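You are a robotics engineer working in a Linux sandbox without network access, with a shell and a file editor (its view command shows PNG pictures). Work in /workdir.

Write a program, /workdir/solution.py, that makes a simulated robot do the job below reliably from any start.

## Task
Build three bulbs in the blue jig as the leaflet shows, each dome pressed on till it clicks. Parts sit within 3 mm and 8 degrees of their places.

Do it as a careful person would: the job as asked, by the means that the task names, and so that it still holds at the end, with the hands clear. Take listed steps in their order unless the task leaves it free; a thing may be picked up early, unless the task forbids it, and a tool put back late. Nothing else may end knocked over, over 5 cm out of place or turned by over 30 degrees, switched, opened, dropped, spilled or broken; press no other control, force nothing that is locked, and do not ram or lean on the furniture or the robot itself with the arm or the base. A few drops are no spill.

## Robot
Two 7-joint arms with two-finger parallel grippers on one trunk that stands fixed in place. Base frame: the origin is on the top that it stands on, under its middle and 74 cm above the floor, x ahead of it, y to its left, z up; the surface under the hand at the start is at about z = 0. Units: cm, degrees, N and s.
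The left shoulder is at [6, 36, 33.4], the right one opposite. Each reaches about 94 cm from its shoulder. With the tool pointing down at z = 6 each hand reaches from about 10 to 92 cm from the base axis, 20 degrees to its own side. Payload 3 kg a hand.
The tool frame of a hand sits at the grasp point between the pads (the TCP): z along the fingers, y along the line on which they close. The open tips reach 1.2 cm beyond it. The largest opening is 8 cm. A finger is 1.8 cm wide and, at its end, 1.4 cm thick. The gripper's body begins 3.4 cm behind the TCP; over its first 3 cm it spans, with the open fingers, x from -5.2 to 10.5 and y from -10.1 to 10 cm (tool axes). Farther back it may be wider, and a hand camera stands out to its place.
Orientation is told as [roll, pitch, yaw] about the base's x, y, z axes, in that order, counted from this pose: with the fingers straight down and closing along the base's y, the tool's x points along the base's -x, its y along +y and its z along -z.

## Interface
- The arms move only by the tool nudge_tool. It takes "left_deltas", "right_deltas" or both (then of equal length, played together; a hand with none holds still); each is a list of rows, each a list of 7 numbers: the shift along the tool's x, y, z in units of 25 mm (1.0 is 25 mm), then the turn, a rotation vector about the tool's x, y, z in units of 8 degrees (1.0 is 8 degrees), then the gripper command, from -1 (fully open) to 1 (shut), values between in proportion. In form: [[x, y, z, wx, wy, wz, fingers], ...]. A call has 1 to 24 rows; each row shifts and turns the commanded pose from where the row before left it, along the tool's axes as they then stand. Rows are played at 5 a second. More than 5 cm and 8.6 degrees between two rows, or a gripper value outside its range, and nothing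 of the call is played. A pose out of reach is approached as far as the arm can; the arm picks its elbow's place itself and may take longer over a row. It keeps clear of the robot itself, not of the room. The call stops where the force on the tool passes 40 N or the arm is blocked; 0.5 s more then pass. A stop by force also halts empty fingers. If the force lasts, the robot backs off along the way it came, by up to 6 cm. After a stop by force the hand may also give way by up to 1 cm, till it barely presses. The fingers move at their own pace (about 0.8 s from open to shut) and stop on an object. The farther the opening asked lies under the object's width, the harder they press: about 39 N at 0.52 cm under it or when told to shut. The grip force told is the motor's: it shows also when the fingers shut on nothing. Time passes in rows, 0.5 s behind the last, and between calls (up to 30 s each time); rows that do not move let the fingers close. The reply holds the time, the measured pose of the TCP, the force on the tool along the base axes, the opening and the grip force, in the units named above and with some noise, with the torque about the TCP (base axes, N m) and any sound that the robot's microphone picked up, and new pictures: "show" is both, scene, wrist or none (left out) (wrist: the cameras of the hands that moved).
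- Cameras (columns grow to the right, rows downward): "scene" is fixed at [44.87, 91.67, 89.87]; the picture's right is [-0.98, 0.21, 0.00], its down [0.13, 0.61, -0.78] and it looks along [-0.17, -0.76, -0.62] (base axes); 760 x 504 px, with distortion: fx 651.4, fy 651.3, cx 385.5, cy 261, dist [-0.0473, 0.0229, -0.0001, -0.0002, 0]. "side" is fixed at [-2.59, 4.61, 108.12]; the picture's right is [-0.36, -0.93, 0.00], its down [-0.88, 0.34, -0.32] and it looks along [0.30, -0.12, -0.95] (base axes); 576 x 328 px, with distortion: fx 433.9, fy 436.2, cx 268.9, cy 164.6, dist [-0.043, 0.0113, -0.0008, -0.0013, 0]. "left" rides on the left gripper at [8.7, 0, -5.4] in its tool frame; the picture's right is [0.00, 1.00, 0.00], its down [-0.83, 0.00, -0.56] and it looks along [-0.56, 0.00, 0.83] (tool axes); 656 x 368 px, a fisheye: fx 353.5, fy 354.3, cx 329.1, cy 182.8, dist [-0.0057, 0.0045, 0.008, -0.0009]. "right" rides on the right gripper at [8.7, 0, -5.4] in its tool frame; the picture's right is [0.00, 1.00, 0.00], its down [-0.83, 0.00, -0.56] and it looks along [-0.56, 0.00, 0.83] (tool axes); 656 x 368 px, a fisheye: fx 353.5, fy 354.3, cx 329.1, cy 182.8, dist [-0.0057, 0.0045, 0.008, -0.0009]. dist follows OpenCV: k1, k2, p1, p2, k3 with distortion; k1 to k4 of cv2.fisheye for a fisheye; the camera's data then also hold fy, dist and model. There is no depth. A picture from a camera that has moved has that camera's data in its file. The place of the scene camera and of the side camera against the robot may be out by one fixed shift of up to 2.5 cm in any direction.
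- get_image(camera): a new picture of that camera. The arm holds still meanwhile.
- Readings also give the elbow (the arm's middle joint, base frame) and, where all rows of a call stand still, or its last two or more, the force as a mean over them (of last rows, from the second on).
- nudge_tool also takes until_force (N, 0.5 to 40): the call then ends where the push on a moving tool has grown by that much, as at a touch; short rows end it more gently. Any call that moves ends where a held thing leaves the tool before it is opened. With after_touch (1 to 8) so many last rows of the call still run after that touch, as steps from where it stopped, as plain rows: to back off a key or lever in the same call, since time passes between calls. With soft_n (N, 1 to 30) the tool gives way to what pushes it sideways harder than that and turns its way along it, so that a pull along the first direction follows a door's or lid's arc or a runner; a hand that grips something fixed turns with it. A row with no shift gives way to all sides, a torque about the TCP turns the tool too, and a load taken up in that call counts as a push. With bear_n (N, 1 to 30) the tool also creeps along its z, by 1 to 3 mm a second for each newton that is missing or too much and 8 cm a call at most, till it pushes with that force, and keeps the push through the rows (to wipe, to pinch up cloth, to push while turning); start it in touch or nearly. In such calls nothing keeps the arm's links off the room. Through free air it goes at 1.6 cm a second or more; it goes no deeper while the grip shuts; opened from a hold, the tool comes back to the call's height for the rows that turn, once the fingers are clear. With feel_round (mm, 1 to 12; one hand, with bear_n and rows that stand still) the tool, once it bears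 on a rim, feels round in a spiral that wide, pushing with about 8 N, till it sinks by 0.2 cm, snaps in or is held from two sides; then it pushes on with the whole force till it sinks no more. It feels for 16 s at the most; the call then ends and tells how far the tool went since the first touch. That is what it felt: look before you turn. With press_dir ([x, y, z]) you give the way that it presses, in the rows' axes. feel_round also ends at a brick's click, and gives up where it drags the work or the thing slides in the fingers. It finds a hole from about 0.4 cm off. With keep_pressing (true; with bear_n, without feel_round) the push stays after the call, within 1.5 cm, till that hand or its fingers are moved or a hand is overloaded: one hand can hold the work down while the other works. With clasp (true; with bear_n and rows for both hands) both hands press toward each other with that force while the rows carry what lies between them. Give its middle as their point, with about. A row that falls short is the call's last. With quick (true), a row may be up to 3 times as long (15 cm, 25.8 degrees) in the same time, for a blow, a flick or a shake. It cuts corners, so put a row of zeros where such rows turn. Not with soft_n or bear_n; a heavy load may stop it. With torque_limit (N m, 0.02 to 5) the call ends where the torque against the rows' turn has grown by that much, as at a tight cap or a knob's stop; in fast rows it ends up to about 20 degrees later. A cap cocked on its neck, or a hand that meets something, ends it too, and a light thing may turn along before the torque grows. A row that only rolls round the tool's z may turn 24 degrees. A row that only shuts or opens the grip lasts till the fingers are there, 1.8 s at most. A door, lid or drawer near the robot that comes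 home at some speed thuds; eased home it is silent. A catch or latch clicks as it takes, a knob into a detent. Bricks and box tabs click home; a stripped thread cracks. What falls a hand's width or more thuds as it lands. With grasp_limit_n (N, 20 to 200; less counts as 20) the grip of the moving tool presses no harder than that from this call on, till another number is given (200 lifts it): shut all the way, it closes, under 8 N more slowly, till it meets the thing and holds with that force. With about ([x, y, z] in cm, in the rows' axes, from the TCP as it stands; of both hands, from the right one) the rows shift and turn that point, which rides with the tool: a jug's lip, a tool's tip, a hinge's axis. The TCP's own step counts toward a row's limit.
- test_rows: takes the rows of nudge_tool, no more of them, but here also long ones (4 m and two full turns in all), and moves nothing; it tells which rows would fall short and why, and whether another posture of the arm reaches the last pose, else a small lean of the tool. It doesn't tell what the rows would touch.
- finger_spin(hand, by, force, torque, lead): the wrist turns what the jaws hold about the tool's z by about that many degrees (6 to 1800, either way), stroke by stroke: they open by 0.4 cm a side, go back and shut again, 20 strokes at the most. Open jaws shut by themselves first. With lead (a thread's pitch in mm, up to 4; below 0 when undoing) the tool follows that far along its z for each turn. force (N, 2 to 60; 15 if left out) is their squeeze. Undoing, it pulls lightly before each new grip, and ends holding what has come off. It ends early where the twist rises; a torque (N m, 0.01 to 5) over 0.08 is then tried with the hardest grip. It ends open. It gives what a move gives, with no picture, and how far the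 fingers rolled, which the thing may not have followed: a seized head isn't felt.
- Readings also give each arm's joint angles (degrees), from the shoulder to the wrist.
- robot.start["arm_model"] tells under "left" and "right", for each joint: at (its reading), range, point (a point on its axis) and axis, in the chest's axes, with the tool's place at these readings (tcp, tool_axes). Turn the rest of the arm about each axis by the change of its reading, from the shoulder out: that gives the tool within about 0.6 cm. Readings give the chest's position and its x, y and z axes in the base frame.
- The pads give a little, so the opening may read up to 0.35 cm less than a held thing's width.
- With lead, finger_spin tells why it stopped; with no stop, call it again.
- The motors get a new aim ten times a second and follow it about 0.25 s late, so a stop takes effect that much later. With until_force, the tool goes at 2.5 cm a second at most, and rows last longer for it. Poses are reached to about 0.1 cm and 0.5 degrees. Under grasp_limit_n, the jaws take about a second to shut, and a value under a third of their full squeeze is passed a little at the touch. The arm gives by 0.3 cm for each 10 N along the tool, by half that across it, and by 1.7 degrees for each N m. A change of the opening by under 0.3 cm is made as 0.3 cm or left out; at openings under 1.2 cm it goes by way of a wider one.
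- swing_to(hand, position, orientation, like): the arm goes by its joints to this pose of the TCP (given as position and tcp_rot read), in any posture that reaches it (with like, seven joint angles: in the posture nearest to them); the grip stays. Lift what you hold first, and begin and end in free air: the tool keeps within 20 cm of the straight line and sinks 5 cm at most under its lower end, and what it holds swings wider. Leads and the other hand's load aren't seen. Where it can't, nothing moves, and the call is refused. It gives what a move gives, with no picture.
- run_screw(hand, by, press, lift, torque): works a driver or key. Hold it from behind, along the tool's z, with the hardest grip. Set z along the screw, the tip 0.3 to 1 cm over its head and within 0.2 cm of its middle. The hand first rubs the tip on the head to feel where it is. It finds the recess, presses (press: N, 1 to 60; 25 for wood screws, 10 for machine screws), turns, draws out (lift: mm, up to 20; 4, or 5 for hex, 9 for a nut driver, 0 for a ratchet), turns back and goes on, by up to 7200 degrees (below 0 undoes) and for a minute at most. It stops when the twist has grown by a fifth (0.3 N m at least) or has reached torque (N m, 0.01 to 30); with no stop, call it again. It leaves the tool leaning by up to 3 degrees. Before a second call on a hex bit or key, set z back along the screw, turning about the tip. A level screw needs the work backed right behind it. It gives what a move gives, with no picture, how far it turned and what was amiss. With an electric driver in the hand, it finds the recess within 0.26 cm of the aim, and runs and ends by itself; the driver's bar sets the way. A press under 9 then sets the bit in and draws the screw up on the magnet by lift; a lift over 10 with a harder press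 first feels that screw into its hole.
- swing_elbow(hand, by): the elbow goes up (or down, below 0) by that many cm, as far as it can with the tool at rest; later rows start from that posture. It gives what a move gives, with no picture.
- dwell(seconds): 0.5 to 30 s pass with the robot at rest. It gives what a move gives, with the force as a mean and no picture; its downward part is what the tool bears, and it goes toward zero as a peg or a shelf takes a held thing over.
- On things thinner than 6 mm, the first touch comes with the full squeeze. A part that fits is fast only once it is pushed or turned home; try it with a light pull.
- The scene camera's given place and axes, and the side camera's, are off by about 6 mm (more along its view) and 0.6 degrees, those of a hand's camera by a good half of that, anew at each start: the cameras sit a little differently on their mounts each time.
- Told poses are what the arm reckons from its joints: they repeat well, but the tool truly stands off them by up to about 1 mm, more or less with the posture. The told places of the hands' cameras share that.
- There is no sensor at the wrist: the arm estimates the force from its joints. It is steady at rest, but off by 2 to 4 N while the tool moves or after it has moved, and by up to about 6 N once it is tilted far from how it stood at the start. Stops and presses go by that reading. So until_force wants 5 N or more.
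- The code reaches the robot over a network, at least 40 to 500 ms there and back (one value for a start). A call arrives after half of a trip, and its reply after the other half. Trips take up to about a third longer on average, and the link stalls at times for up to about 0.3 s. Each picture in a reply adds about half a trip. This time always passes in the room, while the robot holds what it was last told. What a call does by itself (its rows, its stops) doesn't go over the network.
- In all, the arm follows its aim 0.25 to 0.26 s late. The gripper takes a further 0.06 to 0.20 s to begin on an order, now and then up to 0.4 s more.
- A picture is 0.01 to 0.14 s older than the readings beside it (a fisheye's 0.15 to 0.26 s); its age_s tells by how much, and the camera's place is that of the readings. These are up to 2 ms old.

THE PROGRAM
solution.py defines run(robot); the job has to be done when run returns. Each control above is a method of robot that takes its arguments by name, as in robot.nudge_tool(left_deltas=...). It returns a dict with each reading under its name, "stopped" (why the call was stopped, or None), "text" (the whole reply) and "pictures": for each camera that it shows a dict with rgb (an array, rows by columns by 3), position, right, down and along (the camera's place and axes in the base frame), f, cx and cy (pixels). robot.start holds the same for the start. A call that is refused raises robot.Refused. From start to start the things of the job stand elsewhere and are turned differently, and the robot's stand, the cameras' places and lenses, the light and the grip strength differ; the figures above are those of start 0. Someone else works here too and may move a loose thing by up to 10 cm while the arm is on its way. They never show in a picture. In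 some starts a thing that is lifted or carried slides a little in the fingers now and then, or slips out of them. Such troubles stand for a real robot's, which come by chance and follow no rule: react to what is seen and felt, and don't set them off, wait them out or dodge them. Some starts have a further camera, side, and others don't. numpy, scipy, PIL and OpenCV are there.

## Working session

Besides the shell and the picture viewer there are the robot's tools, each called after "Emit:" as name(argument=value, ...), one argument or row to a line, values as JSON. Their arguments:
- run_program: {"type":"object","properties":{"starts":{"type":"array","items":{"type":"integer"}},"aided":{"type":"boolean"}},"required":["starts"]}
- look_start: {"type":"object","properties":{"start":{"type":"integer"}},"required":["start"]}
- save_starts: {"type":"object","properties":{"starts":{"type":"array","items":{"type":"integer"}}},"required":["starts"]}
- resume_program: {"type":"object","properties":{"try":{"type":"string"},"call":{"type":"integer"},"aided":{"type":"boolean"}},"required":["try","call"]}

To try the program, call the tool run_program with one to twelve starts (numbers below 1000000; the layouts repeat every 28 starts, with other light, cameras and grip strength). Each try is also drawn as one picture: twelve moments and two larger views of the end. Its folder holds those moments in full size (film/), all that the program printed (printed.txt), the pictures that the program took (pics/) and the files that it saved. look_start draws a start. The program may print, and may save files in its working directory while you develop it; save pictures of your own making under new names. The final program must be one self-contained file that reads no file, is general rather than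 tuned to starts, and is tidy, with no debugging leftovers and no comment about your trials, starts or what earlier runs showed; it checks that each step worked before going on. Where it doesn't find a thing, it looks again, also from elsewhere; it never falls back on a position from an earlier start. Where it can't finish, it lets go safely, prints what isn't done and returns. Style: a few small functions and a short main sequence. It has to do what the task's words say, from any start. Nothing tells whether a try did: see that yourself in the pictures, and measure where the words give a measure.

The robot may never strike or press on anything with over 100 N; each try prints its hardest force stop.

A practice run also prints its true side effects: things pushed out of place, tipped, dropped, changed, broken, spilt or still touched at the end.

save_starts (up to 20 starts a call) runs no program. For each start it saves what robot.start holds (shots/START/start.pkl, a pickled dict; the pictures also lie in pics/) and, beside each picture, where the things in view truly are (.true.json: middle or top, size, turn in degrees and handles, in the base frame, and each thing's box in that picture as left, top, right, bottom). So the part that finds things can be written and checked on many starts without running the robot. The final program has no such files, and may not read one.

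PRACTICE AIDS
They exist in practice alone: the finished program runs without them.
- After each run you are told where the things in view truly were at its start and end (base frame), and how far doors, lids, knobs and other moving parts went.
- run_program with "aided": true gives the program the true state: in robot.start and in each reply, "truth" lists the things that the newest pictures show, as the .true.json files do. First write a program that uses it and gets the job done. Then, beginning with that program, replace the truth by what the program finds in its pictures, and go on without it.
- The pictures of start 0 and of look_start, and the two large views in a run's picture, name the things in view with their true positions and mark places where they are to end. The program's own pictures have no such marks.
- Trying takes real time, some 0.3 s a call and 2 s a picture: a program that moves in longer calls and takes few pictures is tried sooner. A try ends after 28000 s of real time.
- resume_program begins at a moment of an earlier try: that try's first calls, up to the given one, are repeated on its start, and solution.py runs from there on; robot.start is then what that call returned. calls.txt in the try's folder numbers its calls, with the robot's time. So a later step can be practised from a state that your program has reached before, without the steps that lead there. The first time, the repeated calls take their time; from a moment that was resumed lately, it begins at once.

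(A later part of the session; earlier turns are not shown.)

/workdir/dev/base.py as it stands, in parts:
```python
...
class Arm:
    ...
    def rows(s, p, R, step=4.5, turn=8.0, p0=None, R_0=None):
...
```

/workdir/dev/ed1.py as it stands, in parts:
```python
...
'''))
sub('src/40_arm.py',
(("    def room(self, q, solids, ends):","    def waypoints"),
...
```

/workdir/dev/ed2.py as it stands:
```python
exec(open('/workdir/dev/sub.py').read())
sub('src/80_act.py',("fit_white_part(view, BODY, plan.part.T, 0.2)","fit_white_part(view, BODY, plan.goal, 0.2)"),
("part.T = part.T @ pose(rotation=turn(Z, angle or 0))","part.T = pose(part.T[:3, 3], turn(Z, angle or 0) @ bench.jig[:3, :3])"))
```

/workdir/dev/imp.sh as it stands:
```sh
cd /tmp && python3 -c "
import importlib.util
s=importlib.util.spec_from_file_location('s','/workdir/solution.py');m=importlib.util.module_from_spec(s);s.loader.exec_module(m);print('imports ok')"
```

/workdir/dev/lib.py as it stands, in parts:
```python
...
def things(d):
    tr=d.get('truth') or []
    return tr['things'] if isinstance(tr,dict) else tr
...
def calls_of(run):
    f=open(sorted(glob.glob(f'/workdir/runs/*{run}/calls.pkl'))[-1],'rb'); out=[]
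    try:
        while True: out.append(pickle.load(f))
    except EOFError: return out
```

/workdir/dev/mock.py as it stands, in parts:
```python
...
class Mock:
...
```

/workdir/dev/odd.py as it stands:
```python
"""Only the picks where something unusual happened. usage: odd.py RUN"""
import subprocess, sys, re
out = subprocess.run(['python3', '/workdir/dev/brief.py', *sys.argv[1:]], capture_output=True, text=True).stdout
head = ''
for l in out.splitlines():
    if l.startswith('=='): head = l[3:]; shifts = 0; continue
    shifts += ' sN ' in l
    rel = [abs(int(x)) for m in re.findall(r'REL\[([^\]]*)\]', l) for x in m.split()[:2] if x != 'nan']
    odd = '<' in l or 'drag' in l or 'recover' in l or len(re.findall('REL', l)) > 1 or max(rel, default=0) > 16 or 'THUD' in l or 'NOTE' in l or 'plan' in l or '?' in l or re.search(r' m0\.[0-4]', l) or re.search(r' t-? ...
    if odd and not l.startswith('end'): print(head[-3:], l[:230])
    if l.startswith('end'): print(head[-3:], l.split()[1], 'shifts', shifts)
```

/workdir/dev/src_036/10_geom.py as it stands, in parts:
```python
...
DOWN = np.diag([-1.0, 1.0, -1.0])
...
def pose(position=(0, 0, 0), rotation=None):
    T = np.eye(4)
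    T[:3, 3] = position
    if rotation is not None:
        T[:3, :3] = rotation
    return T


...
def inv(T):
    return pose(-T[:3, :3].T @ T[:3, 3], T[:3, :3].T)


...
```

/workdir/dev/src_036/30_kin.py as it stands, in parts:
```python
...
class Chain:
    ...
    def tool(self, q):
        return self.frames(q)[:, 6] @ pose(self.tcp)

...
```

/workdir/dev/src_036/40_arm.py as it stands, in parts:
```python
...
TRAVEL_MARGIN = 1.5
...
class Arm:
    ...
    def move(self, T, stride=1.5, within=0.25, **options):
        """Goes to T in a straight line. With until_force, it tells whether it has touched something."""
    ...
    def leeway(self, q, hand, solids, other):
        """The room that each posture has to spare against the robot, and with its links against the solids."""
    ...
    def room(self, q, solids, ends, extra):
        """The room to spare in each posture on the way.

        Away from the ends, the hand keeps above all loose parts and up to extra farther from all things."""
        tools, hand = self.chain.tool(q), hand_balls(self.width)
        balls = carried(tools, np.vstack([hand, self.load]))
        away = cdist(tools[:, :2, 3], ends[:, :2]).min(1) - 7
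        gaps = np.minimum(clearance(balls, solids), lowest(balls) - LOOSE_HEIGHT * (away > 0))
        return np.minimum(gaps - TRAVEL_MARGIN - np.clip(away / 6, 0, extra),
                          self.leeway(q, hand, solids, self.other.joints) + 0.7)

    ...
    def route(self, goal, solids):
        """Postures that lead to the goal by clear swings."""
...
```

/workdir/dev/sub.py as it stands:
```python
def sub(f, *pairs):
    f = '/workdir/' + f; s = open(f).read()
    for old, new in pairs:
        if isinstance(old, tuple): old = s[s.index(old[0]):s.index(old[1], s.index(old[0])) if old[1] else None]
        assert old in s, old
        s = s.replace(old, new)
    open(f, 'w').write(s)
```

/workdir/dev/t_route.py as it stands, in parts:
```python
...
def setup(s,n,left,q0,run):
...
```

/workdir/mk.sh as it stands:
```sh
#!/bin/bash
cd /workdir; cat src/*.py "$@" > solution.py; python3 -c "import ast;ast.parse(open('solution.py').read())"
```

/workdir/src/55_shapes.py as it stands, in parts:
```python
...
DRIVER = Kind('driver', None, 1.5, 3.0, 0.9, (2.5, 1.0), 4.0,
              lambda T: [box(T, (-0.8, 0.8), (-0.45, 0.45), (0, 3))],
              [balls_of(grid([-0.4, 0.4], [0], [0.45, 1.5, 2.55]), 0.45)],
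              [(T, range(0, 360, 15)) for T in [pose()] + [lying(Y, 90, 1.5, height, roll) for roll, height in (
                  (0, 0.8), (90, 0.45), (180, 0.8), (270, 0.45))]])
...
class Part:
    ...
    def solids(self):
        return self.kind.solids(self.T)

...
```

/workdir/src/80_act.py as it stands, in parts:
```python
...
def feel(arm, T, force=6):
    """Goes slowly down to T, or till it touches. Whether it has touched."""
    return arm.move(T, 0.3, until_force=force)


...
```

View /workdir/dev/m1.png

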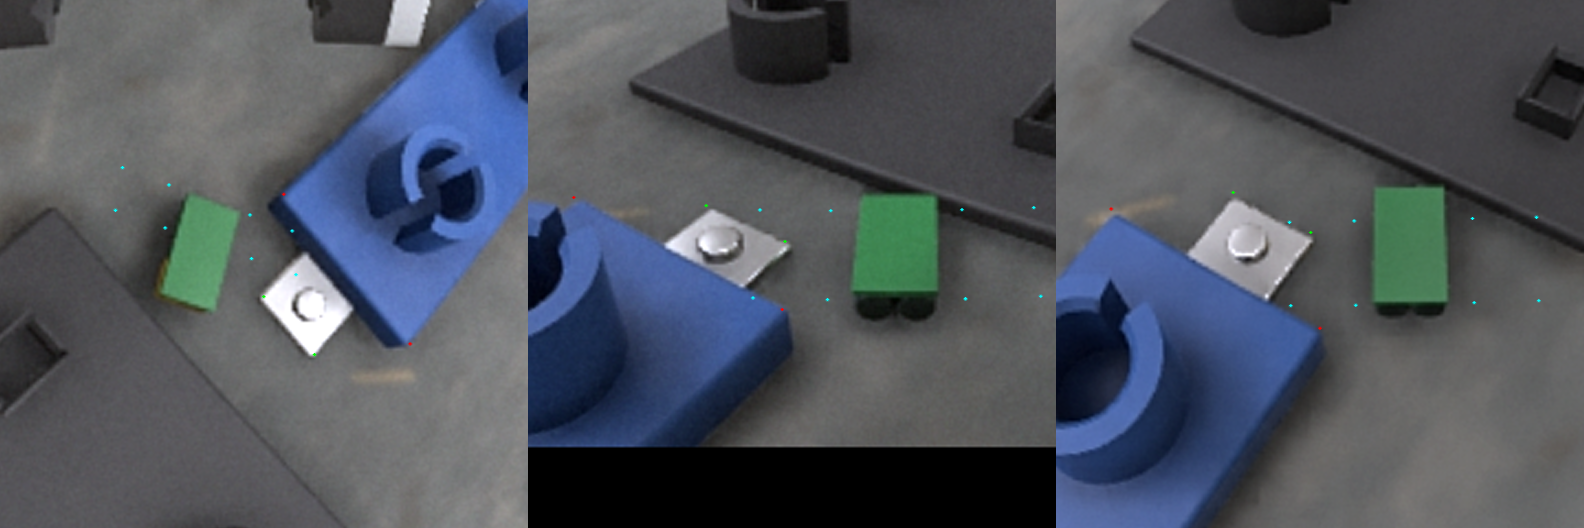

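```bash
cd /workdir && awk '$1>=92 && $1<=125' runs/041_start347/trace.txt | cut -c1-165; grep "HELD body\|SEAT" runs/041_start347/log.txt | head -8 | cut -c1-170; awk '$1>=510 && $1<=530' runs/041_start349/trace.txt | cut -c1-165
```

```text
  92  183.0 pick r nudge n1 g0.00 grasp=25 T[ 35.46 -58.28   5.85][  0.2   0.  -47.1] w5.69 F [-1. -1. -0.]   
  93  184.3 pick r nudge n3 g0.00  T[ 35.43 -58.26  10.13][  0.2   0.  -47.1] w5.69 F [-1. -1.  0.]   
  94  186.9  r swing off1 T[ 29.29 -61.97  10.8 ][-0.1 -0.1 15.1] w5.69 F [-1. -2. -1.] [-42.  -4.  -7. 166.  -1.  18. -62.]  
  95  188.1 insert r dwell  T[ 29.29 -61.97  10.79][-0.1 -0.1 15.6] w5.69 F [-1. -2. -1.]   
  96  188.1 insert r get_i  T[ 29.29 -61.97  10.79][-0.1 -0.1 15.6] w5.69 F [-1. -2. -1.]   
  97  189.4 insert r nudge n1 g0.00  T[ 29.2  -61.98  10.76][ 0.2  0.5 15.6] w5.69 F [ 0. -0. -2.]   
  98  190.5 insert r nudge n1 g0.00 until=8 T[ 29.22 -61.99   9.79][ 0.2  0.5 15.6] w5.69 F [-0. -1.  0.]   
  99  192.5 insert r nudge n11 g0.00 until=6 T[ 29.21 -61.92   8.73][ 0.4  0.4 15.7] w5.69 F [-1.  0.  1.]  stopped in row 6 ( 
 100  193.6 insert r nudge n2 g0.00  T[ 29.11 -61.93  10.69][ 0.2  0.5 15.6] w5.69 F [ 1. -1.  0.]   
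 101  194.8 insert r dwell  T[ 29.13 -61.95  10.68][ 0.2  0.5 15.6] w5.69 F [ 1. -1.  0.]   
 102  194.8 insert r get_i  T[ 29.13 -61.95  10.68][ 0.2  0.5 15.6] w5.69 F [ 1. -1.  0.]   
 103  196.0 insert r nudge n1 g0.00  T[ 29.13 -61.95  10.67][ 0.1  1.  15.1] w5.69 F [ 0. -1. -1.]   
 104  197.1 insert r nudge n1 g0.00 until=8 T[ 29.16 -61.98   9.75][ 0.1  1.  15.1] w5.69 F [-1.  0. -0.]   
 105  199.0 insert r nudge n11 g0.00 until=6 T[ 29.21 -61.97   8.79][ 0.1  0.9 15.1] w5.69 F [-2.  0.  0.]  stopped in row 6 ( 
 106  200.1 insert r nudge n2 g0.00  T[ 29.13 -61.97  10.73][ 0.1  1.  15.1] w5.69 F [-2. -1. -0.]   
 107  201.3 insert r dwell  T[ 29.15 -61.98  10.74][ 0.1  1.  15.1] w5.69 F [-2. -1. -0.]   
 108  201.3 insert r get_i  T[ 29.15 -61.98  10.74][ 0.1  1.  15.1] w5.69 F [-2. -1. -0.]   
 109  202.6 insert r nudge n1 g0.00  T[ 29.04 -62.02  10.72][ 0.1  1.  15.6] w5.69 F [-2. -0.  0.]   
 110  203.6 insert r nudge n1 g0.00 until=8 T[ 29.07 -62.03   9.78][ 0.1  1.  15.6] w5.69 F [-1.  0.  0.]   
 111  205.5 insert r nudge n11 g0.00 until=6 T[ 29.   -61.98   8.81][ 0.1  1.  15.6] w5.69 F [-1. -1. -1.]  stopped in row 6 ( 
 112  206.7 insert r nudge n2 g0.00  T[ 28.95 -62.02  10.78][ 0.1  1.  15.6] w5.69 F [-1. -1. -2.]   
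 113  207.8 insert r dwell  T[ 28.96 -62.02  10.76][ 0.1  1.  15.6] w5.69 F [-1. -1. -2.]   
 114  207.8 insert r get_i  T[ 28.96 -62.02  10.76][ 0.1  1.  15.6] w5.69 F [-1. -1. -2.]   
 115  209.1 insert r nudge n1 g0.00  T[ 29.35 -61.96  10.85][-0.1  3.  15.5] w5.69 F [ 0. -0. -1.]   
 116  210.2 insert r nudge n1 g0.00 until=8 T[ 29.43 -61.9    9.83][-0.1  3.  15.5] w5.69 F [-1.  0. -0.]   
 117  213.2 insert r nudge n11 g0.00 until=6 T[ 29.34 -61.87   7.07][-0.1  3.  15.6] w5.69 F [-1.  0.  1.]  stopped in row 11  
 118  214.3 insert r nudge n1 g7.24 grasp=25 T[ 29.33 -61.86   7.06][-0.1  3.  15.5] w7.20 F [-1.  0.  0.]   
 119  215.6 insert r nudge n3 g7.24  T[ 29.35 -61.88  10.75][-0.1  2.9 15.6] w7.20 F [-2. -1.  0.]   
 120  217.9 check r swing off0 T[ 32.16 -64.98  12.44][ 14.5  32.1 -46.5] w7.20 F [-1.  1. -2.] [-53.  14.   5. 133.  -1.  67.   1.]  
 121  219.1 check r dwell  T[ 32.16 -64.98  12.43][ 14.4  32.1 -46.3] w7.20 F [-1.  1. -2.]   
 122  219.1 check r get_i  T[ 32.16 -64.98  12.43][ 14.4  32.1 -46.3] w7.20 F [-1.  1. -2.]   
 123  223.6 inspect r swing off1 T[ 46.72 -28.16  15.77][-3.2 34.  10.7] w7.20 F [ 0. -1. -0.] [  6.  13.   5. 128.  -1.  73.   1.]  
 124  224.7 inspect r swing off1 T[ 46.69 -28.24  11.77][-3.1 34.1 10.6] w7.20 F [-1.  0.  0.] [  6.  18.   5. 128.  -1.  68.   1.]  
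 125  225.9 inspect r dwell  T[ 46.68 -28.24  11.8 ][-3.1 34.  10.6] w7.20 F [-1.  0.  0.]   
  96  188.1    HELD body m0.87 w5.69 prior err [ 0.01 -0.08  0.05] err [-0.01 -0.09  0.1 ] tilt 0.9/0 yaw 91/89.0
  96  188.1    SEAT shift [-0.12 -0.07 -0.01] err [ 0.03 -0.15  0.01] REL [ 0.04 -0.06 -0.09]
 102  194.8    HELD body m0.87 w5.69 prior err [-0.02 -0.06  0.11] err [-0.01 -0.08  0.1 ] tilt 0.3/0 yaw 91/89.0
 102  194.8    SEAT shift [-0.14 -0.08 -0.02] err [ 0.06 -0.16  0.02] REL [ 0.06 -0.08 -0.08]
 108  201.3    HELD body m0.87 w5.69 prior err [ 0.01 -0.12  0.04] err [ 0.02 -0.13  0.07] tilt 0.2/1 yaw 90/89.0
 108  201.3    SEAT shift [-0.12 -0.09 -0.02] err [ 0.04 -0.17  0.02] REL [ 0.01 -0.04 -0.05]
 114  207.8    HELD body m0.87 w5.69 prior err [ 0.09 -0.05  0.15] err [-0.01 -0.03  0.11] tilt 1.7/1 yaw 91/89.0
 114  207.8    SEAT shift [-0.13 -0.07 -0.01] err [ 0.05 -0.15  0.01] REL [ 0.05 -0.12 -0.11]
 510  942.1 insert l nudge n1 g7.19 grasp=25 T[ 29.19 -29.12   9.21][ -0.2   0.3 -28.8] w7.18 F [-1.  0.  0.]   
 511  943.3 insert l nudge n3 g7.19  T[ 29.15 -29.11  13.69][ -0.3   0.3 -28.8] w7.18 F [-1. -1. -2.]   
 512  946.1 press l nudge n1 g0.00 grasp=25 T[ 29.12 -29.13  13.65][ -0.3   0.3 -28.8] w0.00 F [-1. -1. -2.]   
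 513  946.9 press l nudge n1 g0.00  T[ 28.99 -29.12  13.69][ -0.3   0.3 -28.8] w0.00 F [-0. -2. -2.]   
 514  947.6 press l nudge n1 g0.00 until=8 T[ 29.   -29.1   13.34][ -0.3   0.3 -28.8] w0.00 F [-1. -2. -0.]   
 515  949.6 press l nudge n6 g0.00 until=20 T[ 28.97 -29.18  12.81][ -0.4   0.  -28.8] w0.00 F [-0. -1.  4.]  stopped in row 6 ( 
 516  951.4 press l nudge n6 g0.00 until=28 T[ 29.15 -29.33  12.66][ -0.5  -0.1 -28.9] w0.00 F [-2.  1. 27.]   snap
 517  952.4 recover l nudge n2 g0.00  T[ 29.14 -29.08  14.19][ -0.1   0.2 -28.8] w0.00 F [-1. -1. -0.]   
 518  953.4 press l nudge n1 g0.00 grasp=25 T[ 29.14 -29.08  14.19][ -0.1   0.3 -28.8] w0.00 F [-1. -1. -1.]   
 519  954.2 press l nudge n1 g0.00  T[ 29.14 -29.08  14.19][ -0.1   0.3 -28.8] w0.00 F [-1. -1. -0.]   
 520  955.1 press l nudge n1 g0.00 until=8 T[ 29.11 -29.12  13.33][ -0.1   0.3 -28.8] w0.00 F [-0. -2. -0.]   
 521  956.9 press l nudge n6 g0.00 until=20 T[ 29.16 -29.32  12.65][ -0.4  -0.1 -28.8] w0.00 F [-1.  2. 19.]   
 522  957.8 press l nudge n2 g0.00  T[ 29.15 -29.08  13.67][ -0.1   0.2 -28.8] w0.00 F [-2. -0. -2.]   
 523  962.4 inspect l swing off0 T[48.13 36.25 46.31][ 0.5 -0.3 20.6] w0.00 F [ 2. -1.  0.] [ -1. -25.   1. 125.  -0.  80.  20.]  
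 524  966.1 inspect l swing off3 T[16.02 92.08 54.42][ 14.1 -16.7  78.9] w0.00 F [ 0. -1.  1.] [-77. -10.  -3. 105.  -1.  65.   0.]  
 525  969.3 inspect r swing off0 T[ 19.45 -55.2   13.01][ 16.1  31.4 -53.2] w0.00 F [2. 2. 0.] [-48.  -9.  -8. 162.  -2.  60.   1.]  
 526  970.4 inspect r dwell  T[ 19.45 -55.2   13.  ][ 16.1  31.5 -53.2] w0.00 F [2. 2. 1.]   
 527  970.4 inspect r get_i  T[ 19.45 -55.2   13.  ][ 16.1  31.5 -53.2] w0.00 F [2. 2. 1.]   
 528  973.7 pick r nudge n1 g8.00 grasp=25 T[ 19.45 -55.2   13.  ][ 16.1  31.5 -53.2] w7.95 F [2. 1. 1.]   
 529  977.0 pick r swing off3 T[ 32.81 -84.5   23.03][-56.9   5.3 -38.9] w7.95 F [4. 0. 1.] [-15.   8. -37. 134. -80.  45.  56.]  
 530  979.6 pick r swing off6 T[ 30.06 -86.71  28.06][-40.7   5.7   2.9] w7.95 F [ 3. -0.  1.] [   6.   37.  -80.  110. -152.  -28.   97.]  
```

```bash
cd /workdir && cat dev/t_route.py | head -40; cat > dev/t_tilt.py <<'EOF'
exec(open('/workdir/dev/lib.py').read())
ch=None; rows=[]
exec(open('/workdir/dev/mock.py').read())
m=Mock(0); rd=dict(m.start); A={n:Arm(m,rd,n) for n in ('left','right')}
for run in sys.argv[1:]:
  for d in sorted(glob.glob(f'/workdir/runs/{run}_start*')):
    calls=calls_of(d.split('/')[-1]); seq=[]; prev=None; last={}
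    for i,(c,a,r) in enumerate(calls):
        if c=='swing_to' and r[a['hand']+'_finger_force']>5 and r[a['hand']+'_width']>.5:
            h=a['hand']; q=np.linspace(prev[h+'_joint angles'],r[h+'_joint angles'],20)
            seq+=list(np.degrees(np.arccos(np.clip(-A[h].chain.tool(q)[:,2,2],-1,1))))
        elif seq: rows.append((d[-12:],i,seq[0],seq[-1],max(seq))); seq=[]
        prev=r
ex=np.array([(r[4],max(r[2:4])) for r in rows]); print(len(rows))
for lim in (50,55,60,65,70): print(lim,(ex[:,0]>np.maximum(lim,ex[:,1]+8)).sum())
for r in rows:
    if r[4]>max(60,max(r[2:4])+8): print(r[0],r[1],np.round(r[2:]))
EOF
python3 dev/t_tilt.py 029 032 035 036 037 040 041
```

```text
"""replay the NO ROUTE cases offline (fixed things + bodies in the jig, no loose parts)"""
import sys,re; A=sys.argv[1:]; sys.argv=sys.argv[:1]; __name__='x'
exec(open('/workdir/dev/t_plan.py').read())
def cases():
  seen=[]
  for f in sorted(glob.glob('/workdir/runs/02[2-9]*/log.txt')+glob.glob('/workdir/runs/03*/log.txt')):
    if '027_' in f: continue
    s=int(re.search(r'start(\d+)',f)[1])
    for l in open(f):
        if 'NO ROUTE' in l:
            v=[np.array(x.split(),float) for x in re.findall(r'\[([^\]]*)\]',l)]
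            if any(np.abs(np.r_[v[0][:6],v[1][:6]]-o).max()<12 for o in seen): continue
            seen.append(np.r_[v[0][:6],v[1][:6]])
            yield s,int(l.split()[0]),'left' in l,v[0],v[1],f.replace('log.txt','')
def setup(s,n,left,q0,run):
    arms,b,d=load(s); arm=arms[0 if left else 1]
    calls=calls_of(run.split('/')[-2]); r={k:v for c in calls[:n] for k,v in c[2].items()}
    for a in arms:
        for k in ('_joint angles','_width','_position','_tcp_rot'): a.reading[a.name+k]=r.get(a.name+k,a.reading[a.name+k])
    t=[th for c in calls[:n] for th in [c[2].get('truth')] if th]
    if 5.3<arm.width<5.9: arm.held=Part(BODY,inv(pose([0,0,6.35],DOWN)))
    b.parts=[]; b.bulbs=[[Part(BODY,b.seat(BODY,i))]*(i<2 and n>100) for i in range(3)]
    return arms,arm,b
for f in A[1:]: exec(open(f).read())
if 'run' in A:
  for s,n,left,q0,q1,run in cases():
    arms,arm,b=setup(s,n,left,q0,run); t=time.process_time()
    ends=np.array([arm.joints,q1]); room=arm.room(ends,b.solids(),arm.chain.tool(ends)[:,:3,3],0)
    try: res=len(arm.route(q1,b.solids()))
    except Stuck: res='NO'
    print(s,n,arm.name[0],'w%.1f'%arm.width,q0.round().astype(int),q1.round().astype(int),room.round(1),res,'%.0fs'%(time.process_time()-t),flush=True)
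968
50 55
55 30
60 23
65 15
70 4
029_start183 213 [ 0.  0. 65.]
029_start187 226 [ 0.  0. 65.]
029_start189 180 [55. 55. 90.]
029_start190 342 [ 0.  0. 69.]
029_start208 371 [ 0.  0. 61.]
032_start197 362 [ 0.  0. 66.]
032_start199 395 [ 0.  0. 64.]
035_start285 135 [ 0.  0. 65.]
035_start291 210 [ 0.  0. 68.]
035_start292 366 [ 0.  0. 61.]
035_start293 288 [ 0.  0. 68.]
035_start301 134 [18. 18. 66.]
035_start303 402 [50. 50. 68.]
036_start311 412 [ 0.  0. 64.]
036_start314 199 [18. 18. 62.]
036_start314 295 [ 0.  0. 64.]
037_start184 162 [  0.   0. 108.]
040_start146 193 [18. 18. 63.]
041_start341 134 [ 0.  0. 69.]
041_start349 154 [ 0.  0. 96.]
041_start358 331 [ 0.  0. 69.]
041_start358 416 [18. 18. 72.]
041_start359 428 [50. 50. 69.]
```

```bash
cd /workdir && python3 - <<'EOF'
exec(open('/workdir/dev/sub.py').read())
sub('src/40_arm.py',
('''        Away from the ends, the hand keeps above all loose parts and up to extra farther from all things."""''',
 '''        Away from the ends, the hand keeps above all loose parts and up to extra farther from all things.
        With a load, it keeps pointing downward."""'''),
('''        return np.minimum(gaps - TRAVEL_MARGIN - np.clip(away / 6, 0, extra),
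                          self.leeway(q, hand, solids, self.other.joints) + 0.7)''',
 '''        downward = 20 * (-tools[:, 2, 2] - (0.25 if self.held else -2))
        return np.min([gaps - TRAVEL_MARGIN - np.clip(away / 6, 0, extra), downward,
                       self.leeway(q, hand, solids, self.other.joints) + 0.7], 0)'''))
sub('src/80_act.py',("return arm.move(T, 0.3, until_force=force)","return arm.move(T, 0.3, within=force / 15, until_force=force)"))
EOF
cat > dev/t_wild.py <<'EOF'
import sys; sys.argv=sys.argv[:1]; 
exec(open('/workdir/dev/t_route.py').read())
for s,n,run,q0,q1 in ((349,143,'041_start349',0,154),(184,0,'037_start184',0,162),(189,0,'029_start189',0,180)):
    calls=calls_of(run); j=q1-1
    while calls[j][0]!='swing_to': j-=1
    h=calls[j][1]['hand']; goal=np.array(calls[j][1]['like']); i=j
    while calls[i][0]=='swing_to': i-=1
    arms,arm,b=setup(s,i+1,h=='left',0,'x/'+run+'/')
    if not arm.held: arm.held=Part(DRIVER,inv(pose([0,0,3.7],DOWN)))
    t=time.process_time()
    try:
        way=arm.route(goal,b.solids()); q=np.vstack([np.linspace(a,c,20) for a,c in zip([arm.joints]+way,way)])
        print(run,len(way),'tilt',np.degrees(np.arccos(-arm.chain.tool(q)[:,2,2])).max(),np.array(way).round())
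    except Stuck: print(run,'NO')
    print('%.0fs'%(time.process_time()-t))
EOF
python3 dev/t_wild.py
```

```text
041_start349 6 tilt 46.543979470498854 [[ -51.   30.  102.  160.  -52.   39.   71.]
 [  -6.   34.   80.  120.  -40.   60.   67.]
 [   0.  -25.    0.  125.    0.   80.   20.]
 [ -29.  -27.    0.  150.    0.   58.  -28.]
 [   9.   -8.  -41.  147. -158.  -27. -122.]
 [  27.   12.  -60.  152. -154.  -24. -146.]]
1s
037_start184 NO
82s
029_start189 4 tilt 72.88793528029518 [[ 29.  18. -86. 143. -17. 100. -59.]
 [ 37.   1.  -8. 110.  14. 122. -45.]
 [ 20.  45.  41. 106.  16.  80.   8.]
 [  6.  54.  55. 116.   4.  60.  57.]]
12s
```

```bash
cd /workdir && ./mk.sh dev/log.py && bash dev/imp.sh
```

```text
imports ok
```

Emit:
run_program(
  starts=[364,365,366,367,368,369,370,371,372,373,374,375],
  aided=true,
)

```text
start 364: the program ran to its end; ended at 812 s after 455 calls; force stops 0; side effects: none; picture: runs/042_start364/film.png
truly, at the start (base frame, cm): bulb body middle [48.7, 8.7, 3.4], turned -147.0 degrees; bulb driver middle [7.5, 7.7, 1.5], turned -10.0 degrees; diode plate middle [20.5, -26.7, 0.7], turned -174.0 degrees; bulb body middle [22.2, 26.7, 4.0], turned 54.0 degrees; bulb driver middle [29.5, 19.6, 2.1], turned 80.0 degrees; diode plate middle [19.6, -49.1, 0.7], turned -68.0 degrees; bulb body middle [19.4, -9.3, 3.4], turned -141.0 degrees; bulb driver middle [25.8, 13.8, 2.1], turned 21.0 degrees; diode plate middle [15.1, -62.6, 0.7], turned 139.0 degrees; opal dome middle [33.4, -32.1, 2.1], turned -107.0 degrees; opal dome middle [42.2, -12.7, 2.1], turned -163.0 degrees; opal dome middle [34.9, -53.4, 2.1], turned -72.0 degrees; leaflet middle [59.6, -18.6, 13.3], turned -92.0 degrees
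truly, at the end (base frame, cm): bulb body middle [29.2, -13.0, 4.6], turned 89.0 degrees; bulb driver middle [29.2, -21.8, 5.5], turned -91.0 degrees; diode plate middle [29.2, -21.8, 7.8], turned -115.0 degrees; bulb body middle [29.2, -21.8, 4.6], turned 89.0 degrees; bulb driver middle [29.2, -13.0, 5.5], turned -91.0 degrees; diode plate middle [29.1, -4.2, 7.8], turned -67.0 degrees; bulb body middle [29.2, -4.2, 4.6], turned -90.0 degrees; bulb driver middle [29.1, -4.2, 5.5], turned -90.0 degrees; opal dome middle [29.2, -4.2, 9.4], turned -137.0 degrees; opal dome middle [29.2, -13.0, 9.4], turned 167.0 degrees; opal dome middle [29.2, -21.8, 9.4], turned -43.0 degrees

start 365: the program ran to its end; ended at 926 s after 448 calls; force stops 0; side effects: none; picture: runs/042_start365/film.png
truly, at the start (base frame, cm): bulb body middle [18.4, 4.2, 3.4], turned -85.0 degrees; bulb driver middle [46.6, -21.0, 1.5], turned 167.0 degrees; diode plate middle [40.2, -25.3, 0.7], turned -142.0 degrees; bulb body middle [42.6, 3.5, 3.4], turned -177.0 degrees; bulb driver middle [9.1, 14.7, 1.5], turned -56.0 degrees; diode plate middle [20.0, -54.0, 0.7], turned -141.0 degrees; bulb body middle [26.6, 21.5, 3.4], turned 66.0 degrees; bulb driver middle [28.0, 6.6, 2.1], turned 98.0 degrees; diode plate middle [19.1, -32.5, 0.7], turned -147.0 degrees; opal dome middle [15.4, -23.4, 2.1], turned 173.0 degrees; opal dome middle [41.5, -41.4, 2.1], turned -128.0 degrees; opal dome middle [30.9, -41.4, 2.1], turned 59.0 degrees; leaflet middle [60.1, -16.6, 13.3], turned -86.0 degrees; scrap tray middle [32.2, 36.0, 1.5], turned -90.0 degrees
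truly, at the end (base frame, cm): bulb body middle [29.2, -14.2, 4.6], turned -91.0 degrees; bulb driver middle [29.2, -23.0, 5.5], turned -90.0 degrees; diode plate middle [29.2, -14.1, 7.8], turned -50.0 degrees; bulb body middle [29.2, -23.0, 4.6], turned 90.0 degrees; bulb driver middle [29.2, -31.8, 5.5], turned -89.0 degrees; diode plate middle [29.2, -31.8, 7.8], turned -74.0 degrees; bulb body middle [29.2, -31.8, 4.6], turned -90.0 degrees; bulb driver middle [29.2, -14.2, 5.5], turned -90.0 degrees; diode plate middle [29.2, -22.9, 7.8], turned -176.0 degrees; opal dome middle [29.2, -14.2, 9.4], turned -128.0 degrees; opal dome middle [29.2, -31.8, 9.4], turned -65.0 degrees; opal dome middle [29.2, -23.0, 9.4], turned 149.0 degrees

start 366: the program ran to its end; ended at 815 s after 483 calls; force stops 0; side effects: none; picture: runs/042_start366/film.png
truly, at the start (base frame, cm): bulb body middle [50.8, 42.7, 3.4], turned -103.0 degrees; bulb driver middle [32.4, 30.1, 2.1], turned 158.0 degrees; diode plate middle [43.4, 5.6, 0.7], turned 179.0 degrees; bulb body middle [50.4, 30.8, 3.4], turned -31.0 degrees; bulb driver middle [42.1, 38.6, 1.5], turned 39.0 degrees; diode plate middle [12.4, 1.2, 0.7], turned 20.0 degrees; bulb body middle [13.4, 24.8, 3.4], turned 113.0 degrees; bulb driver middle [41.7, 53.8, 1.5], turned 53.0 degrees; diode plate middle [2.4, -23.8, 0.7], turned 141.0 degrees; opal dome middle [38.9, -4.0, 2.1], turned -25.0 degrees; opal dome middle [21.4, -9.4, 2.1], turned 52.0 degrees; opal dome middle [28.6, -26.1, 2.1], turned -102.0 degrees; scrap tray middle [32.2, 66.0, 1.5], turned -90.0 degrees; leaflet middle [59.9, 2.4, 13.3], turned -93.0 degrees
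truly, at the end (base frame, cm): bulb body middle [29.2, 7.0, 4.6], turned -90.0 degrees; bulb driver middle [29.2, 15.8, 5.5], turned -90.0 degrees; diode plate middle [29.2, 7.0, 7.8], turned -151.0 degrees; bulb body middle [29.2, -1.8, 4.6], turned -89.0 degrees; diode plate middle [29.2, 15.9, 7.8], turned -100.0 degrees; bulb body middle [29.2, 15.8, 4.6], turned 89.0 degrees; diode plate middle [29.2, -1.7, 7.8], turned 74.0 degrees; opal dome middle [29.2, 7.0, 9.4], turned 35.0 degrees; opal dome middle [29.2, -1.8, 9.4], turned 83.0 degrees; opal dome middle [29.2, 15.8, 9.4], turned -72.0 degrees

start 367: the program ran to its end; ended at 686 s after 433 calls; force stops 0; side effects: none; picture: runs/042_start367/film.png
truly, at the start (base frame, cm): bulb body middle [28.5, 25.9, 4.0], turned 14.0 degrees; bulb driver middle [26.9, 40.4, 1.5], turned 130.0 degrees; diode plate middle [23.2, 3.9, 0.7], turned -101.0 degrees; bulb body middle [12.9, 0.5, 3.4], turned 83.0 degrees; bulb driver middle [41.3, 7.8, 1.5], turned 111.0 degrees; diode plate middle [14.8, -10.5, 0.7], turned -103.0 degrees; bulb body middle [46.4, 23.8, 3.4], turned -1.0 degrees; bulb driver middle [40.5, 33.7, 1.5], turned -28.0 degrees; diode plate middle [44.9, -17.3, 0.7], turned 164.0 degrees; opal dome middle [27.0, -22.8, 2.1], turned 172.0 degrees; opal dome middle [23.9, -49.5, 2.1], turned -53.0 degrees; opal dome middle [17.4, -23.4, 2.1], turned 172.0 degrees; leaflet middle [62.2, -12.6, 13.3], turned -90.0 degrees; scrap tray middle [32.2, 56.0, 1.5], turned -90.0 degrees
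truly, at the end (base frame, cm): bulb body middle [29.2, 5.8, 4.6], turned 90.0 degrees; bulb driver middle [29.2, -3.0, 5.5], turned -91.0 degrees; diode plate middle [29.2, 5.7, 7.8], turned 169.0 degrees; bulb body middle [29.2, -11.8, 4.6], turned 90.0 degrees; bulb driver middle [29.2, -11.9, 5.5], turned -90.0 degrees; diode plate middle [29.2, -11.8, 7.8], turned -73.0 degrees; bulb body middle [29.2, -3.0, 4.6], turned -91.0 degrees; bulb driver middle [29.2, 5.8, 5.5], turned -90.0 degrees; diode plate middle [29.3, -3.1, 7.8], turned 163.0 degrees; opal dome middle [29.2, -11.8, 9.4], turned 171.0 degrees; opal dome middle [29.2, 5.8, 9.4], turned 7.0 degrees; opal dome middle [29.2, -3.0, 9.4], turned -158.0 degrees

start 368: the program ran to its end; ended at 808 s after 462 calls; force stops 0; side effects: none; picture: runs/042_start368/film.png
truly, at the start (base frame, cm): bulb body middle [39.4, -4.5, 3.4], turned 85.0 degrees; bulb driver middle [28.4, 24.3, 2.1], turned 84.0 degrees; diode plate middle [21.1, -38.9, 0.7], turned 30.0 degrees; bulb body middle [22.6, 9.9, 4.0], turned -180.0 degrees; bulb driver middle [16.3, 4.3, 1.5], turned 129.0 degrees; diode plate middle [39.2, -58.5, 0.7], turned 56.0 degrees; bulb body middle [16.0, -9.3, 3.4], turned -91.0 degrees; bulb driver middle [33.1, -5.1, 1.5], turned 110.0 degrees; diode plate middle [30.6, -46.3, 0.7], turned -91.0 degrees; opal dome middle [40.2, -22.1, 2.1], turned -43.0 degrees; opal dome middle [6.9, -16.5, 2.1], turned -79.0 degrees; opal dome middle [39.9, -37.2, 2.1], turned -161.0 degrees; leaflet middle [56.1, -0.2, 13.3], turned -90.0 degrees
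truly, at the end (base frame, cm): bulb body middle [29.2, -13.0, 4.6], turned 89.0 degrees; bulb driver middle [29.2, -13.0, 5.5], turned -91.0 degrees; diode plate middle [29.1, -4.2, 7.8], turned -30.0 degrees; bulb body middle [29.2, -21.8, 4.6], turned 90.0 degrees; bulb driver middle [29.2, -4.2, 5.5], turned -91.0 degrees; diode plate middle [29.2, -13.0, 7.8], turned 114.0 degrees; bulb body middle [29.2, -4.2, 4.6], turned -91.0 degrees; bulb driver middle [29.2, -21.8, 5.5], turned -90.0 degrees; diode plate middle [29.2, -21.8, 7.8], turned -61.0 degrees; opal dome middle [29.2, -13.0, 9.4], turned -74.0 degrees; opal dome middle [29.2, -4.2, 9.4], turned -50.0 degrees; opal dome middle [29.2, -21.8, 9.4], turned -72.0 degrees

start 369: the program ran to its end; ended at 1017 s after 558 calls; force stops 0; side effects: none; picture: runs/042_start369/film.png
truly, at the start (base frame, cm): bulb body middle [33.1, 26.3, 3.4], turned -43.0 degrees; bulb driver middle [31.0, -3.7, 1.5], turned -27.0 degrees; diode plate middle [46.0, -52.9, 0.7], turned 176.0 degrees; bulb body middle [8.0, -14.3, 3.4], turned 58.0 degrees; bulb driver middle [19.1, 22.4, 2.1], turned 50.0 degrees; diode plate middle [36.4, -51.3, 0.7], turned 94.0 degrees; bulb body middle [2.2, 17.5, 3.4], turned -175.0 degrees; bulb driver middle [35.8, -1.0, 1.5], turned 153.0 degrees; diode plate middle [5.3, -23.0, 0.7], turned 170.0 degrees; opal dome middle [38.6, -25.4, 2.1], turned 163.0 degrees; opal dome middle [36.1, -34.8, 2.1], turned -164.0 degrees; opal dome middle [19.0, -57.9, 2.1], turned 136.0 degrees; leaflet middle [56.3, -16.3, 13.3], turned -91.0 degrees
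truly, at the end (base frame, cm): bulb body middle [24.2, -26.8, 4.6], turned -89.0 degrees; diode plate middle [24.2, -18.1, 7.8], turned -151.0 degrees; bulb body middle [24.2, -9.2, 4.6], turned 91.0 degrees; diode plate middle [24.1, -9.2, 7.8], turned 155.0 degrees; bulb body middle [24.2, -18.0, 4.6], turned -90.0 degrees; diode plate middle [24.2, -26.8, 7.8], turned 141.0 degrees; opal dome middle [24.2, -18.0, 9.4], turned 159.0 degrees; opal dome middle [24.2, -9.2, 9.4], turned -163.0 degrees; opal dome middle [24.2, -26.8, 9.4], turned -72.0 degrees

start 370: the program ran to its end; ended at 988 s after 522 calls; force stops 0; side effects: none; picture: runs/042_start370/film.png
truly, at the start (base frame, cm): bulb body middle [34.7, -24.6, 4.0], turned -144.0 degrees; bulb driver middle [21.9, -15.8, 2.1], turned 125.0 degrees; diode plate middle [17.1, -82.9, 0.7], turned -119.0 degrees; bulb body middle [12.7, -22.3, 3.4], turned 27.0 degrees; bulb driver middle [35.3, -46.5, 1.5], turned 53.0 degrees; diode plate middle [28.2, -76.5, 0.7], turned -6.0 degrees; bulb body middle [42.5, -41.5, 3.4], turned 72.0 degrees; bulb driver middle [34.8, -35.3, 1.5], turned 122.0 degrees; diode plate middle [35.6, -61.5, 0.7], turned -163.0 degrees; opal dome middle [17.7, -67.1, 2.1], turned -142.0 degrees; opal dome middle [45.7, -82.4, 2.1], turned 3.0 degrees; opal dome middle [33.5, -90.7, 2.1], turned 75.0 degrees; scrap tray middle [32.2, 16.0, 1.5], turned -90.0 degrees; leaflet middle [61.1, -30.9, 13.3], turned -92.0 degrees
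truly, at the end (base frame, cm): bulb body middle [29.2, -43.0, 4.6], turned 92.0 degrees; bulb driver middle [29.2, -34.2, 5.5], turned -90.0 degrees; diode plate middle [29.2, -51.7, 7.8], turned -87.0 degrees; bulb body middle [29.2, -51.8, 4.6], turned 92.0 degrees; bulb driver middle [29.2, -43.0, 5.5], turned -88.0 degrees; diode plate middle [29.1, -34.3, 7.8], turned 56.0 degrees; bulb body middle [29.2, -34.2, 4.6], turned 91.0 degrees; bulb driver middle [29.1, -51.8, 5.5], turned -88.0 degrees; diode plate middle [29.2, -43.0, 7.8], turned -161.0 degrees; opal dome middle [29.2, -43.0, 9.4], turned -110.0 degrees; opal dome middle [29.2, -51.8, 9.4], turned 35.0 degrees; opal dome middle [29.2, -34.2, 9.4], turned 78.0 degrees

start 371: the program ran to its end; ended at 855 s after 507 calls; force stops 0; side effects: none; picture: runs/042_start371/film.png
truly, at the start (base frame, cm): bulb body middle [23.7, 14.7, 3.4], turned -107.0 degrees; bulb driver middle [42.9, 47.9, 1.5], turned -132.0 degrees; diode plate middle [35.4, -14.6, 0.7], turned 128.0 degrees; bulb body middle [36.6, 17.9, 3.4], turned 59.0 degrees; bulb driver middle [37.3, 9.4, 1.5], turned 29.0 degrees; diode plate middle [24.5, -25.4, 0.7], turned 106.0 degrees; bulb body middle [14.7, 25.2, 3.4], turned -92.0 degrees; bulb driver middle [45.2, 35.9, 1.5], turned 89.0 degrees; diode plate middle [12.3, 1.4, 0.7], turned 116.0 degrees; opal dome middle [22.6, -37.9, 2.1], turned -84.0 degrees; opal dome middle [42.9, -33.1, 2.1], turned -142.0 degrees; opal dome middle [37.8, -1.6, 2.1], turned -107.0 degrees; leaflet middle [58.2, -3.2, 13.3], turned -100.0 degrees
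truly, at the end (base frame, cm): bulb body middle [29.2, 7.0, 4.6], turned -90.0 degrees; bulb driver middle [29.2, 15.7, 5.5], turned -90.0 degrees; diode plate middle [29.2, -1.7, 7.8], turned 126.0 degrees; bulb body middle [29.2, 15.8, 4.6], turned 90.0 degrees; bulb driver middle [29.2, -1.8, 5.5], turned -90.0 degrees; diode plate middle [29.2, 15.7, 7.8], turned 141.0 degrees; bulb body middle [29.2, -1.8, 4.6], turned -90.0 degrees; bulb driver middle [29.2, 7.0, 5.5], turned -90.0 degrees; diode plate middle [29.2, 7.1, 7.8], turned -4.0 degrees; opal dome middle [29.2, -1.8, 9.4], turned -83.0 degrees; opal dome middle [29.2, 15.8, 9.4], turned -83.0 degrees; opal dome middle [29.2, 7.0, 9.4], turned -166.0 degrees

start 372: the program ran to its end; ended at 568 s after 288 calls; force stops 0; side effects: none; picture: runs/042_start372/film.png
truly, at the start (base frame, cm): bulb body middle [11.4, -6.8, 3.4], turned -177.0 degrees; bulb driver middle [40.7, -5.0, 1.5], turned -128.0 degrees; diode plate middle [21.5, -44.2, 0.7], turned 109.0 degrees; bulb body middle [42.8, -42.1, 3.4], turned 116.0 degrees; bulb driver middle [16.5, -51.2, 1.5], turned -131.0 degrees; diode plate middle [7.0, -69.2, 0.7], turned -125.0 degrees; bulb body middle [44.3, -21.6, 3.4], turned -138.0 degrees; bulb driver middle [13.3, -27.1, 1.5], turned -2.0 degrees; diode plate middle [7.2, -52.9, 0.7], turned -146.0 degrees; opal dome middle [38.6, -31.0, 2.1], turned -112.0 degrees; opal dome middle [40.7, -68.9, 2.1], turned -124.0 degrees; opal dome middle [50.8, -73.6, 2.1], turned 20.0 degrees; scrap tray middle [32.2, 16.0, 1.5], turned -90.0 degrees; leaflet middle [61.2, -41.7, 13.3], turned -89.0 degrees
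truly, at the end (base frame, cm): bulb body middle [11.4, -6.8, 3.4], turned -177.0 degrees; bulb driver middle [40.7, -5.0, 1.5], turned -128.0 degrees; diode plate middle [32.3, -81.0, 0.7], turned 49.0 degrees; bulb body middle [42.8, -42.1, 3.4], turned 116.0 degrees; bulb driver middle [16.5, -87.1, 1.5], turned -44.0 degrees; diode plate middle [7.0, -69.2, 0.7], turned -125.0 degrees; bulb body middle [44.3, -21.6, 3.4], turned -138.0 degrees; bulb driver middle [13.4, -27.1, 1.5], turned -1.0 degrees; diode plate middle [7.2, -52.9, 0.7], turned -146.0 degrees; opal dome middle [38.6, -31.0, 2.1], turned -112.0 degrees; opal dome middle [40.7, -68.9, 2.1], turned -124.0 degrees; opal dome middle [50.8, -73.6, 2.1], turned 20.0 degrees
Not finished, as a body could not be fitted: socket 1 lacks its body, driver, plate, dome; socket 2 lacks its body, driver, plate, dome; socket 3 lacks its body, driver, plate, dome.

start 373: the program ran to its end; ended at 714 s after 454 calls; force stops 0; side effects: none; picture: runs/042_start373/film.png
truly, at the start (base frame, cm): bulb body middle [44.8, 7.6, 3.4], turned -104.0 degrees; bulb driver middle [35.0, 30.8, 1.5], turned 151.0 degrees; diode plate middle [41.4, -22.7, 0.7], turned -106.0 degrees; bulb body middle [40.0, -7.8, 3.4], turned -98.0 degrees; bulb driver middle [32.1, 25.5, 2.1], turned -4.0 degrees; diode plate middle [26.3, -35.4, 0.7], turned -1.0 degrees; bulb body middle [15.3, 4.9, 3.4], turned 31.0 degrees; bulb driver middle [25.8, 35.0, 1.5], turned 11.0 degrees; diode plate middle [36.0, -63.6, 0.7], turned -83.0 degrees; opal dome middle [14.2, -9.3, 2.1], turned -154.0 degrees; opal dome middle [9.6, -20.4, 2.1], turned 157.0 degrees; opal dome middle [41.6, -40.6, 2.1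], turned 143.0 degrees; leaflet middle [60.9, -7.6, 13.3], turned -90.0 degrees
truly, at the end (base frame, cm): bulb body middle [29.2, -21.8, 4.6], turned -90.0 degrees; bulb driver middle [29.2, -13.0, 5.5], turned -90.0 degrees; diode plate middle [29.1, -13.1, 7.8], turned -136.0 degrees; bulb body middle [29.2, -13.0, 4.6], turned -90.0 degrees; bulb driver middle [29.2, -4.2, 5.5], turned -88.0 degrees; diode plate middle [29.1, -4.2, 7.8], turned -178.0 degrees; bulb body middle [29.2, -4.2, 4.6], turned 92.0 degrees; bulb driver middle [29.2, -21.7, 5.5], turned -90.0 degrees; diode plate middle [29.2, -21.7, 7.8], turned -55.0 degrees; opal dome middle [29.2, -13.0, 9.4], turned -123.0 degrees; opal dome middle [29.2, -4.2, 9.4], turned -172.0 degrees; opal dome middle [29.2, -21.8, 9.4], turned -126.0 degrees

start 374: the program ran to its end; ended at 704 s after 425 calls; force stops 0; side effects: none; picture: runs/042_start374/film.png
truly, at the start (base frame, cm): bulb body middle [17.5, -10.2, 3.4], turned 3.0 degrees; bulb driver middle [43.6, 5.7, 1.5], turned 56.0 degrees; diode plate middle [22.8, -19.0, 0.7], turned -47.0 degrees; bulb body middle [27.0, 21.1, 4.0], turned -87.0 degrees; bulb driver middle [32.7, 21.7, 2.1], turned -117.0 degrees; diode plate middle [12.4, -18.3, 0.7], turned 171.0 degrees; bulb body middle [49.6, 16.2, 3.4], turned 165.0 degrees; bulb driver middle [17.9, -4.0, 1.5], turned 155.0 degrees; diode plate middle [16.4, -43.7, 0.7], turned 109.0 degrees; opal dome middle [3.7, -20.5, 2.1], turned 165.0 degrees; opal dome middle [39.5, -26.5, 2.1], turned -164.0 degrees; opal dome middle [45.0, -42.0, 2.1], turned 44.0 degrees; leaflet middle [58.9, -13.2, 13.3], turned -90.0 degrees; scrap tray middle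 [32.2, 46.0, 1.5], turned -90.0 degrees
truly, at the end (base frame, cm): bulb body middle [29.2, -13.0, 4.6], turned 90.0 degrees; bulb driver middle [29.2, -13.0, 5.5], turned -90.0 degrees; diode plate middle [29.2, -21.9, 7.8], turned -105.0 degrees; bulb body middle [29.2, -4.2, 4.6], turned -91.0 degrees; bulb driver middle [29.2, -21.8, 5.5], turned -89.0 degrees; diode plate middle [29.2, -13.0, 7.8], turned -160.0 degrees; bulb body middle [29.2, -21.8, 4.6], turned 91.0 degrees; diode plate middle [29.2, -4.2, 7.8], turned -165.0 degrees; opal dome middle [29.2, -4.2, 9.4], turned -135.0 degrees; opal dome middle [29.2, -13.0, 9.4], turned -165.0 degrees; opal dome middle [29.2, -21.8, 9.4], turned 136.0 degrees

start 375: the program ran to its end; ended at 789 s after 475 calls; force stops 0; side effects: none; picture: runs/042_start375/film.png
truly, at the start (base frame, cm): bulb body middle [42.4, -28.9, 3.4], turned 176.0 degrees; bulb driver middle [38.3, -10.4, 0.5], turned 118.0 degrees; diode plate middle [8.6, -55.8, 0.7], turned 151.0 degrees; bulb body middle [28.4, -19.6, 4.0], turned -176.0 degrees; bulb driver middle [15.7, -44.1, 1.5], turned 50.0 degrees; diode plate middle [17.2, -52.2, 0.7], turned 16.0 degrees; bulb body middle [35.4, -58.2, 3.4], turned 27.0 degrees; bulb driver middle [16.9, -6.5, 1.5], turned 153.0 degrees; diode plate middle [37.7, -94.6, 0.7], turned -118.0 degrees; opal dome middle [42.2, -41.7, 2.1], turned -140.0 degrees; opal dome middle [18.2, -63.7, 2.1], turned -7.0 degrees; opal dome middle [7.9, -86.1, 2.1], turned 38.0 degrees; scrap tray middle [32.2, 6.0, 1.5], turned -90.0 degrees; leaflet middle [60.1, 33.0, 13.3], turned -90.0 degrees
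truly, at the end (base frame, cm): bulb body middle [29.2, -44.2, 4.6], turned 90.0 degrees; bulb driver middle [29.2, -53.0, 5.5], turned -89.0 degrees; diode plate middle [29.2, -53.0, 7.8], turned -118.0 degrees; bulb body middle [29.2, -53.0, 4.6], turned -89.0 degrees; bulb driver middle [29.2, -61.8, 5.5], turned -90.0 degrees; diode plate middle [29.2, -61.8, 7.8], turned 106.0 degrees; bulb body middle [29.2, -61.8, 4.6], turned 90.0 degrees; bulb driver middle [29.2, -44.2, 5.5], turned -89.0 degrees; diode plate middle [29.2, -44.2, 7.8], turned -118.0 degrees; opal dome middle [29.2, -44.2, 9.4], turned -170.0 degrees; opal dome middle [29.2, -61.8, 9.4], turned -7.0 degrees; opal dome middle [29.2, -53.0, 9.4], turned 38.0 degrees
```

```bash
cd /workdir; python3 dev/odd.py 042 | cut -c1-260 | awk 'NR<=45'; python3 dev/brief.py 042 372 | cut -c1-200 | head -30
```

```text
364 113 r body (22,27) s2 c6.8 m0.82 REL[8 5 -9] !2.76 m0.88 REL[9 5 -6] !2.78 m0.85 REL[3 4 -4] !2.97 m0.89 REL[7 9 -4] !1.13 t-1
364 811.9s shifts 1
365 381 r dome (31,-41) s1 c8.0 m0.68 REL[-3 2 9] !7.60 !z12.71 SNAP p0.06 <the dome is gone> recover search
365 925.5s shifts 1
366 349 l plate (2,-24) sN c15.2 m0.28 !0.71
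366 814.9s shifts 4
367 685.5s shifts 1
368 64 l driver (33,-5) sN c5.7 REFIT-NO <the driver isn't where it was> recover search
368 807.8s shifts 3
369 88 l body (8,-14) s0 c2.1 m0.83 REL[0 -2 -4] !1.13 t1 t5
369 150 l body (33,26) s2 c5.4 REFIT-NO <the body isn't where it was> recover search <the body is gone> recover search
369 212 l body (39,6) s2 c3.4 m0.71 REL[12 -4 -6] !2.77 m0.71 REL[8 -7 -7] !1.13 t2
369 421 l plate (5,-23) sN c17.9 m0.29 !-0.08
369 1017.1s shifts 5
370 175 r body (13,-22) s2 c12.7 RRRR m0.78 REL[14 2 -18] !2.70 m0.80 REL[7 1 -10] !2.78 m0.76 REL[5 1 -14] !2.89 m0.78 REL[9 -3 -9] !1.11 t1
370 987.5s shifts 2
371 347 r plate (25,-25) s0 c6.0 <the fingers have missed the plate> recover search <the plate is gone> recover search
371 855.4s shifts 4
372 127 l driver (13,-27) sN c21.2 RRRR <the left arm finds no way> recover search
372 139 r driver (13,-27) sN c23.8 RRRR <the right arm finds no way> recover search
372 150 l driver (13,-27) sN c24.7 <the left hand didn't get to its place> recover put_aside <there is no place for the driver> recover put_aside <there is no place for the driver> recover put_aside <there is no place for the driver> 
372 567.6s shifts 5
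373 714.2s shifts 1
374 704.1s shifts 1
375 107 r body (42,-29) s0 c5.3 RR m0.89 REL[8 -1 -9] !1.12 t0 t4
375 789.1s shifts 2
== 042_start372
 search
70 r plate (21,-44) sN c16.5 RRRR m0.81 !-0.14
100 r driver (16,-51) sN c18.0 RRR m0.77 !-0.02
127 l driver (13,-27) sN c21.2 RRRR <the left arm finds no way> recover search
139 r driver (13,-27) sN c23.8 RRRR <the right arm finds no way> recover search
150 l driver (13,-27) sN c24.7 <the left hand didn't get to its place> recover put_aside <there is no place for the driver> recover put_aside <there is no place for the driver> recover put_aside <ther
end 567.6s real 627 cpu 118
```

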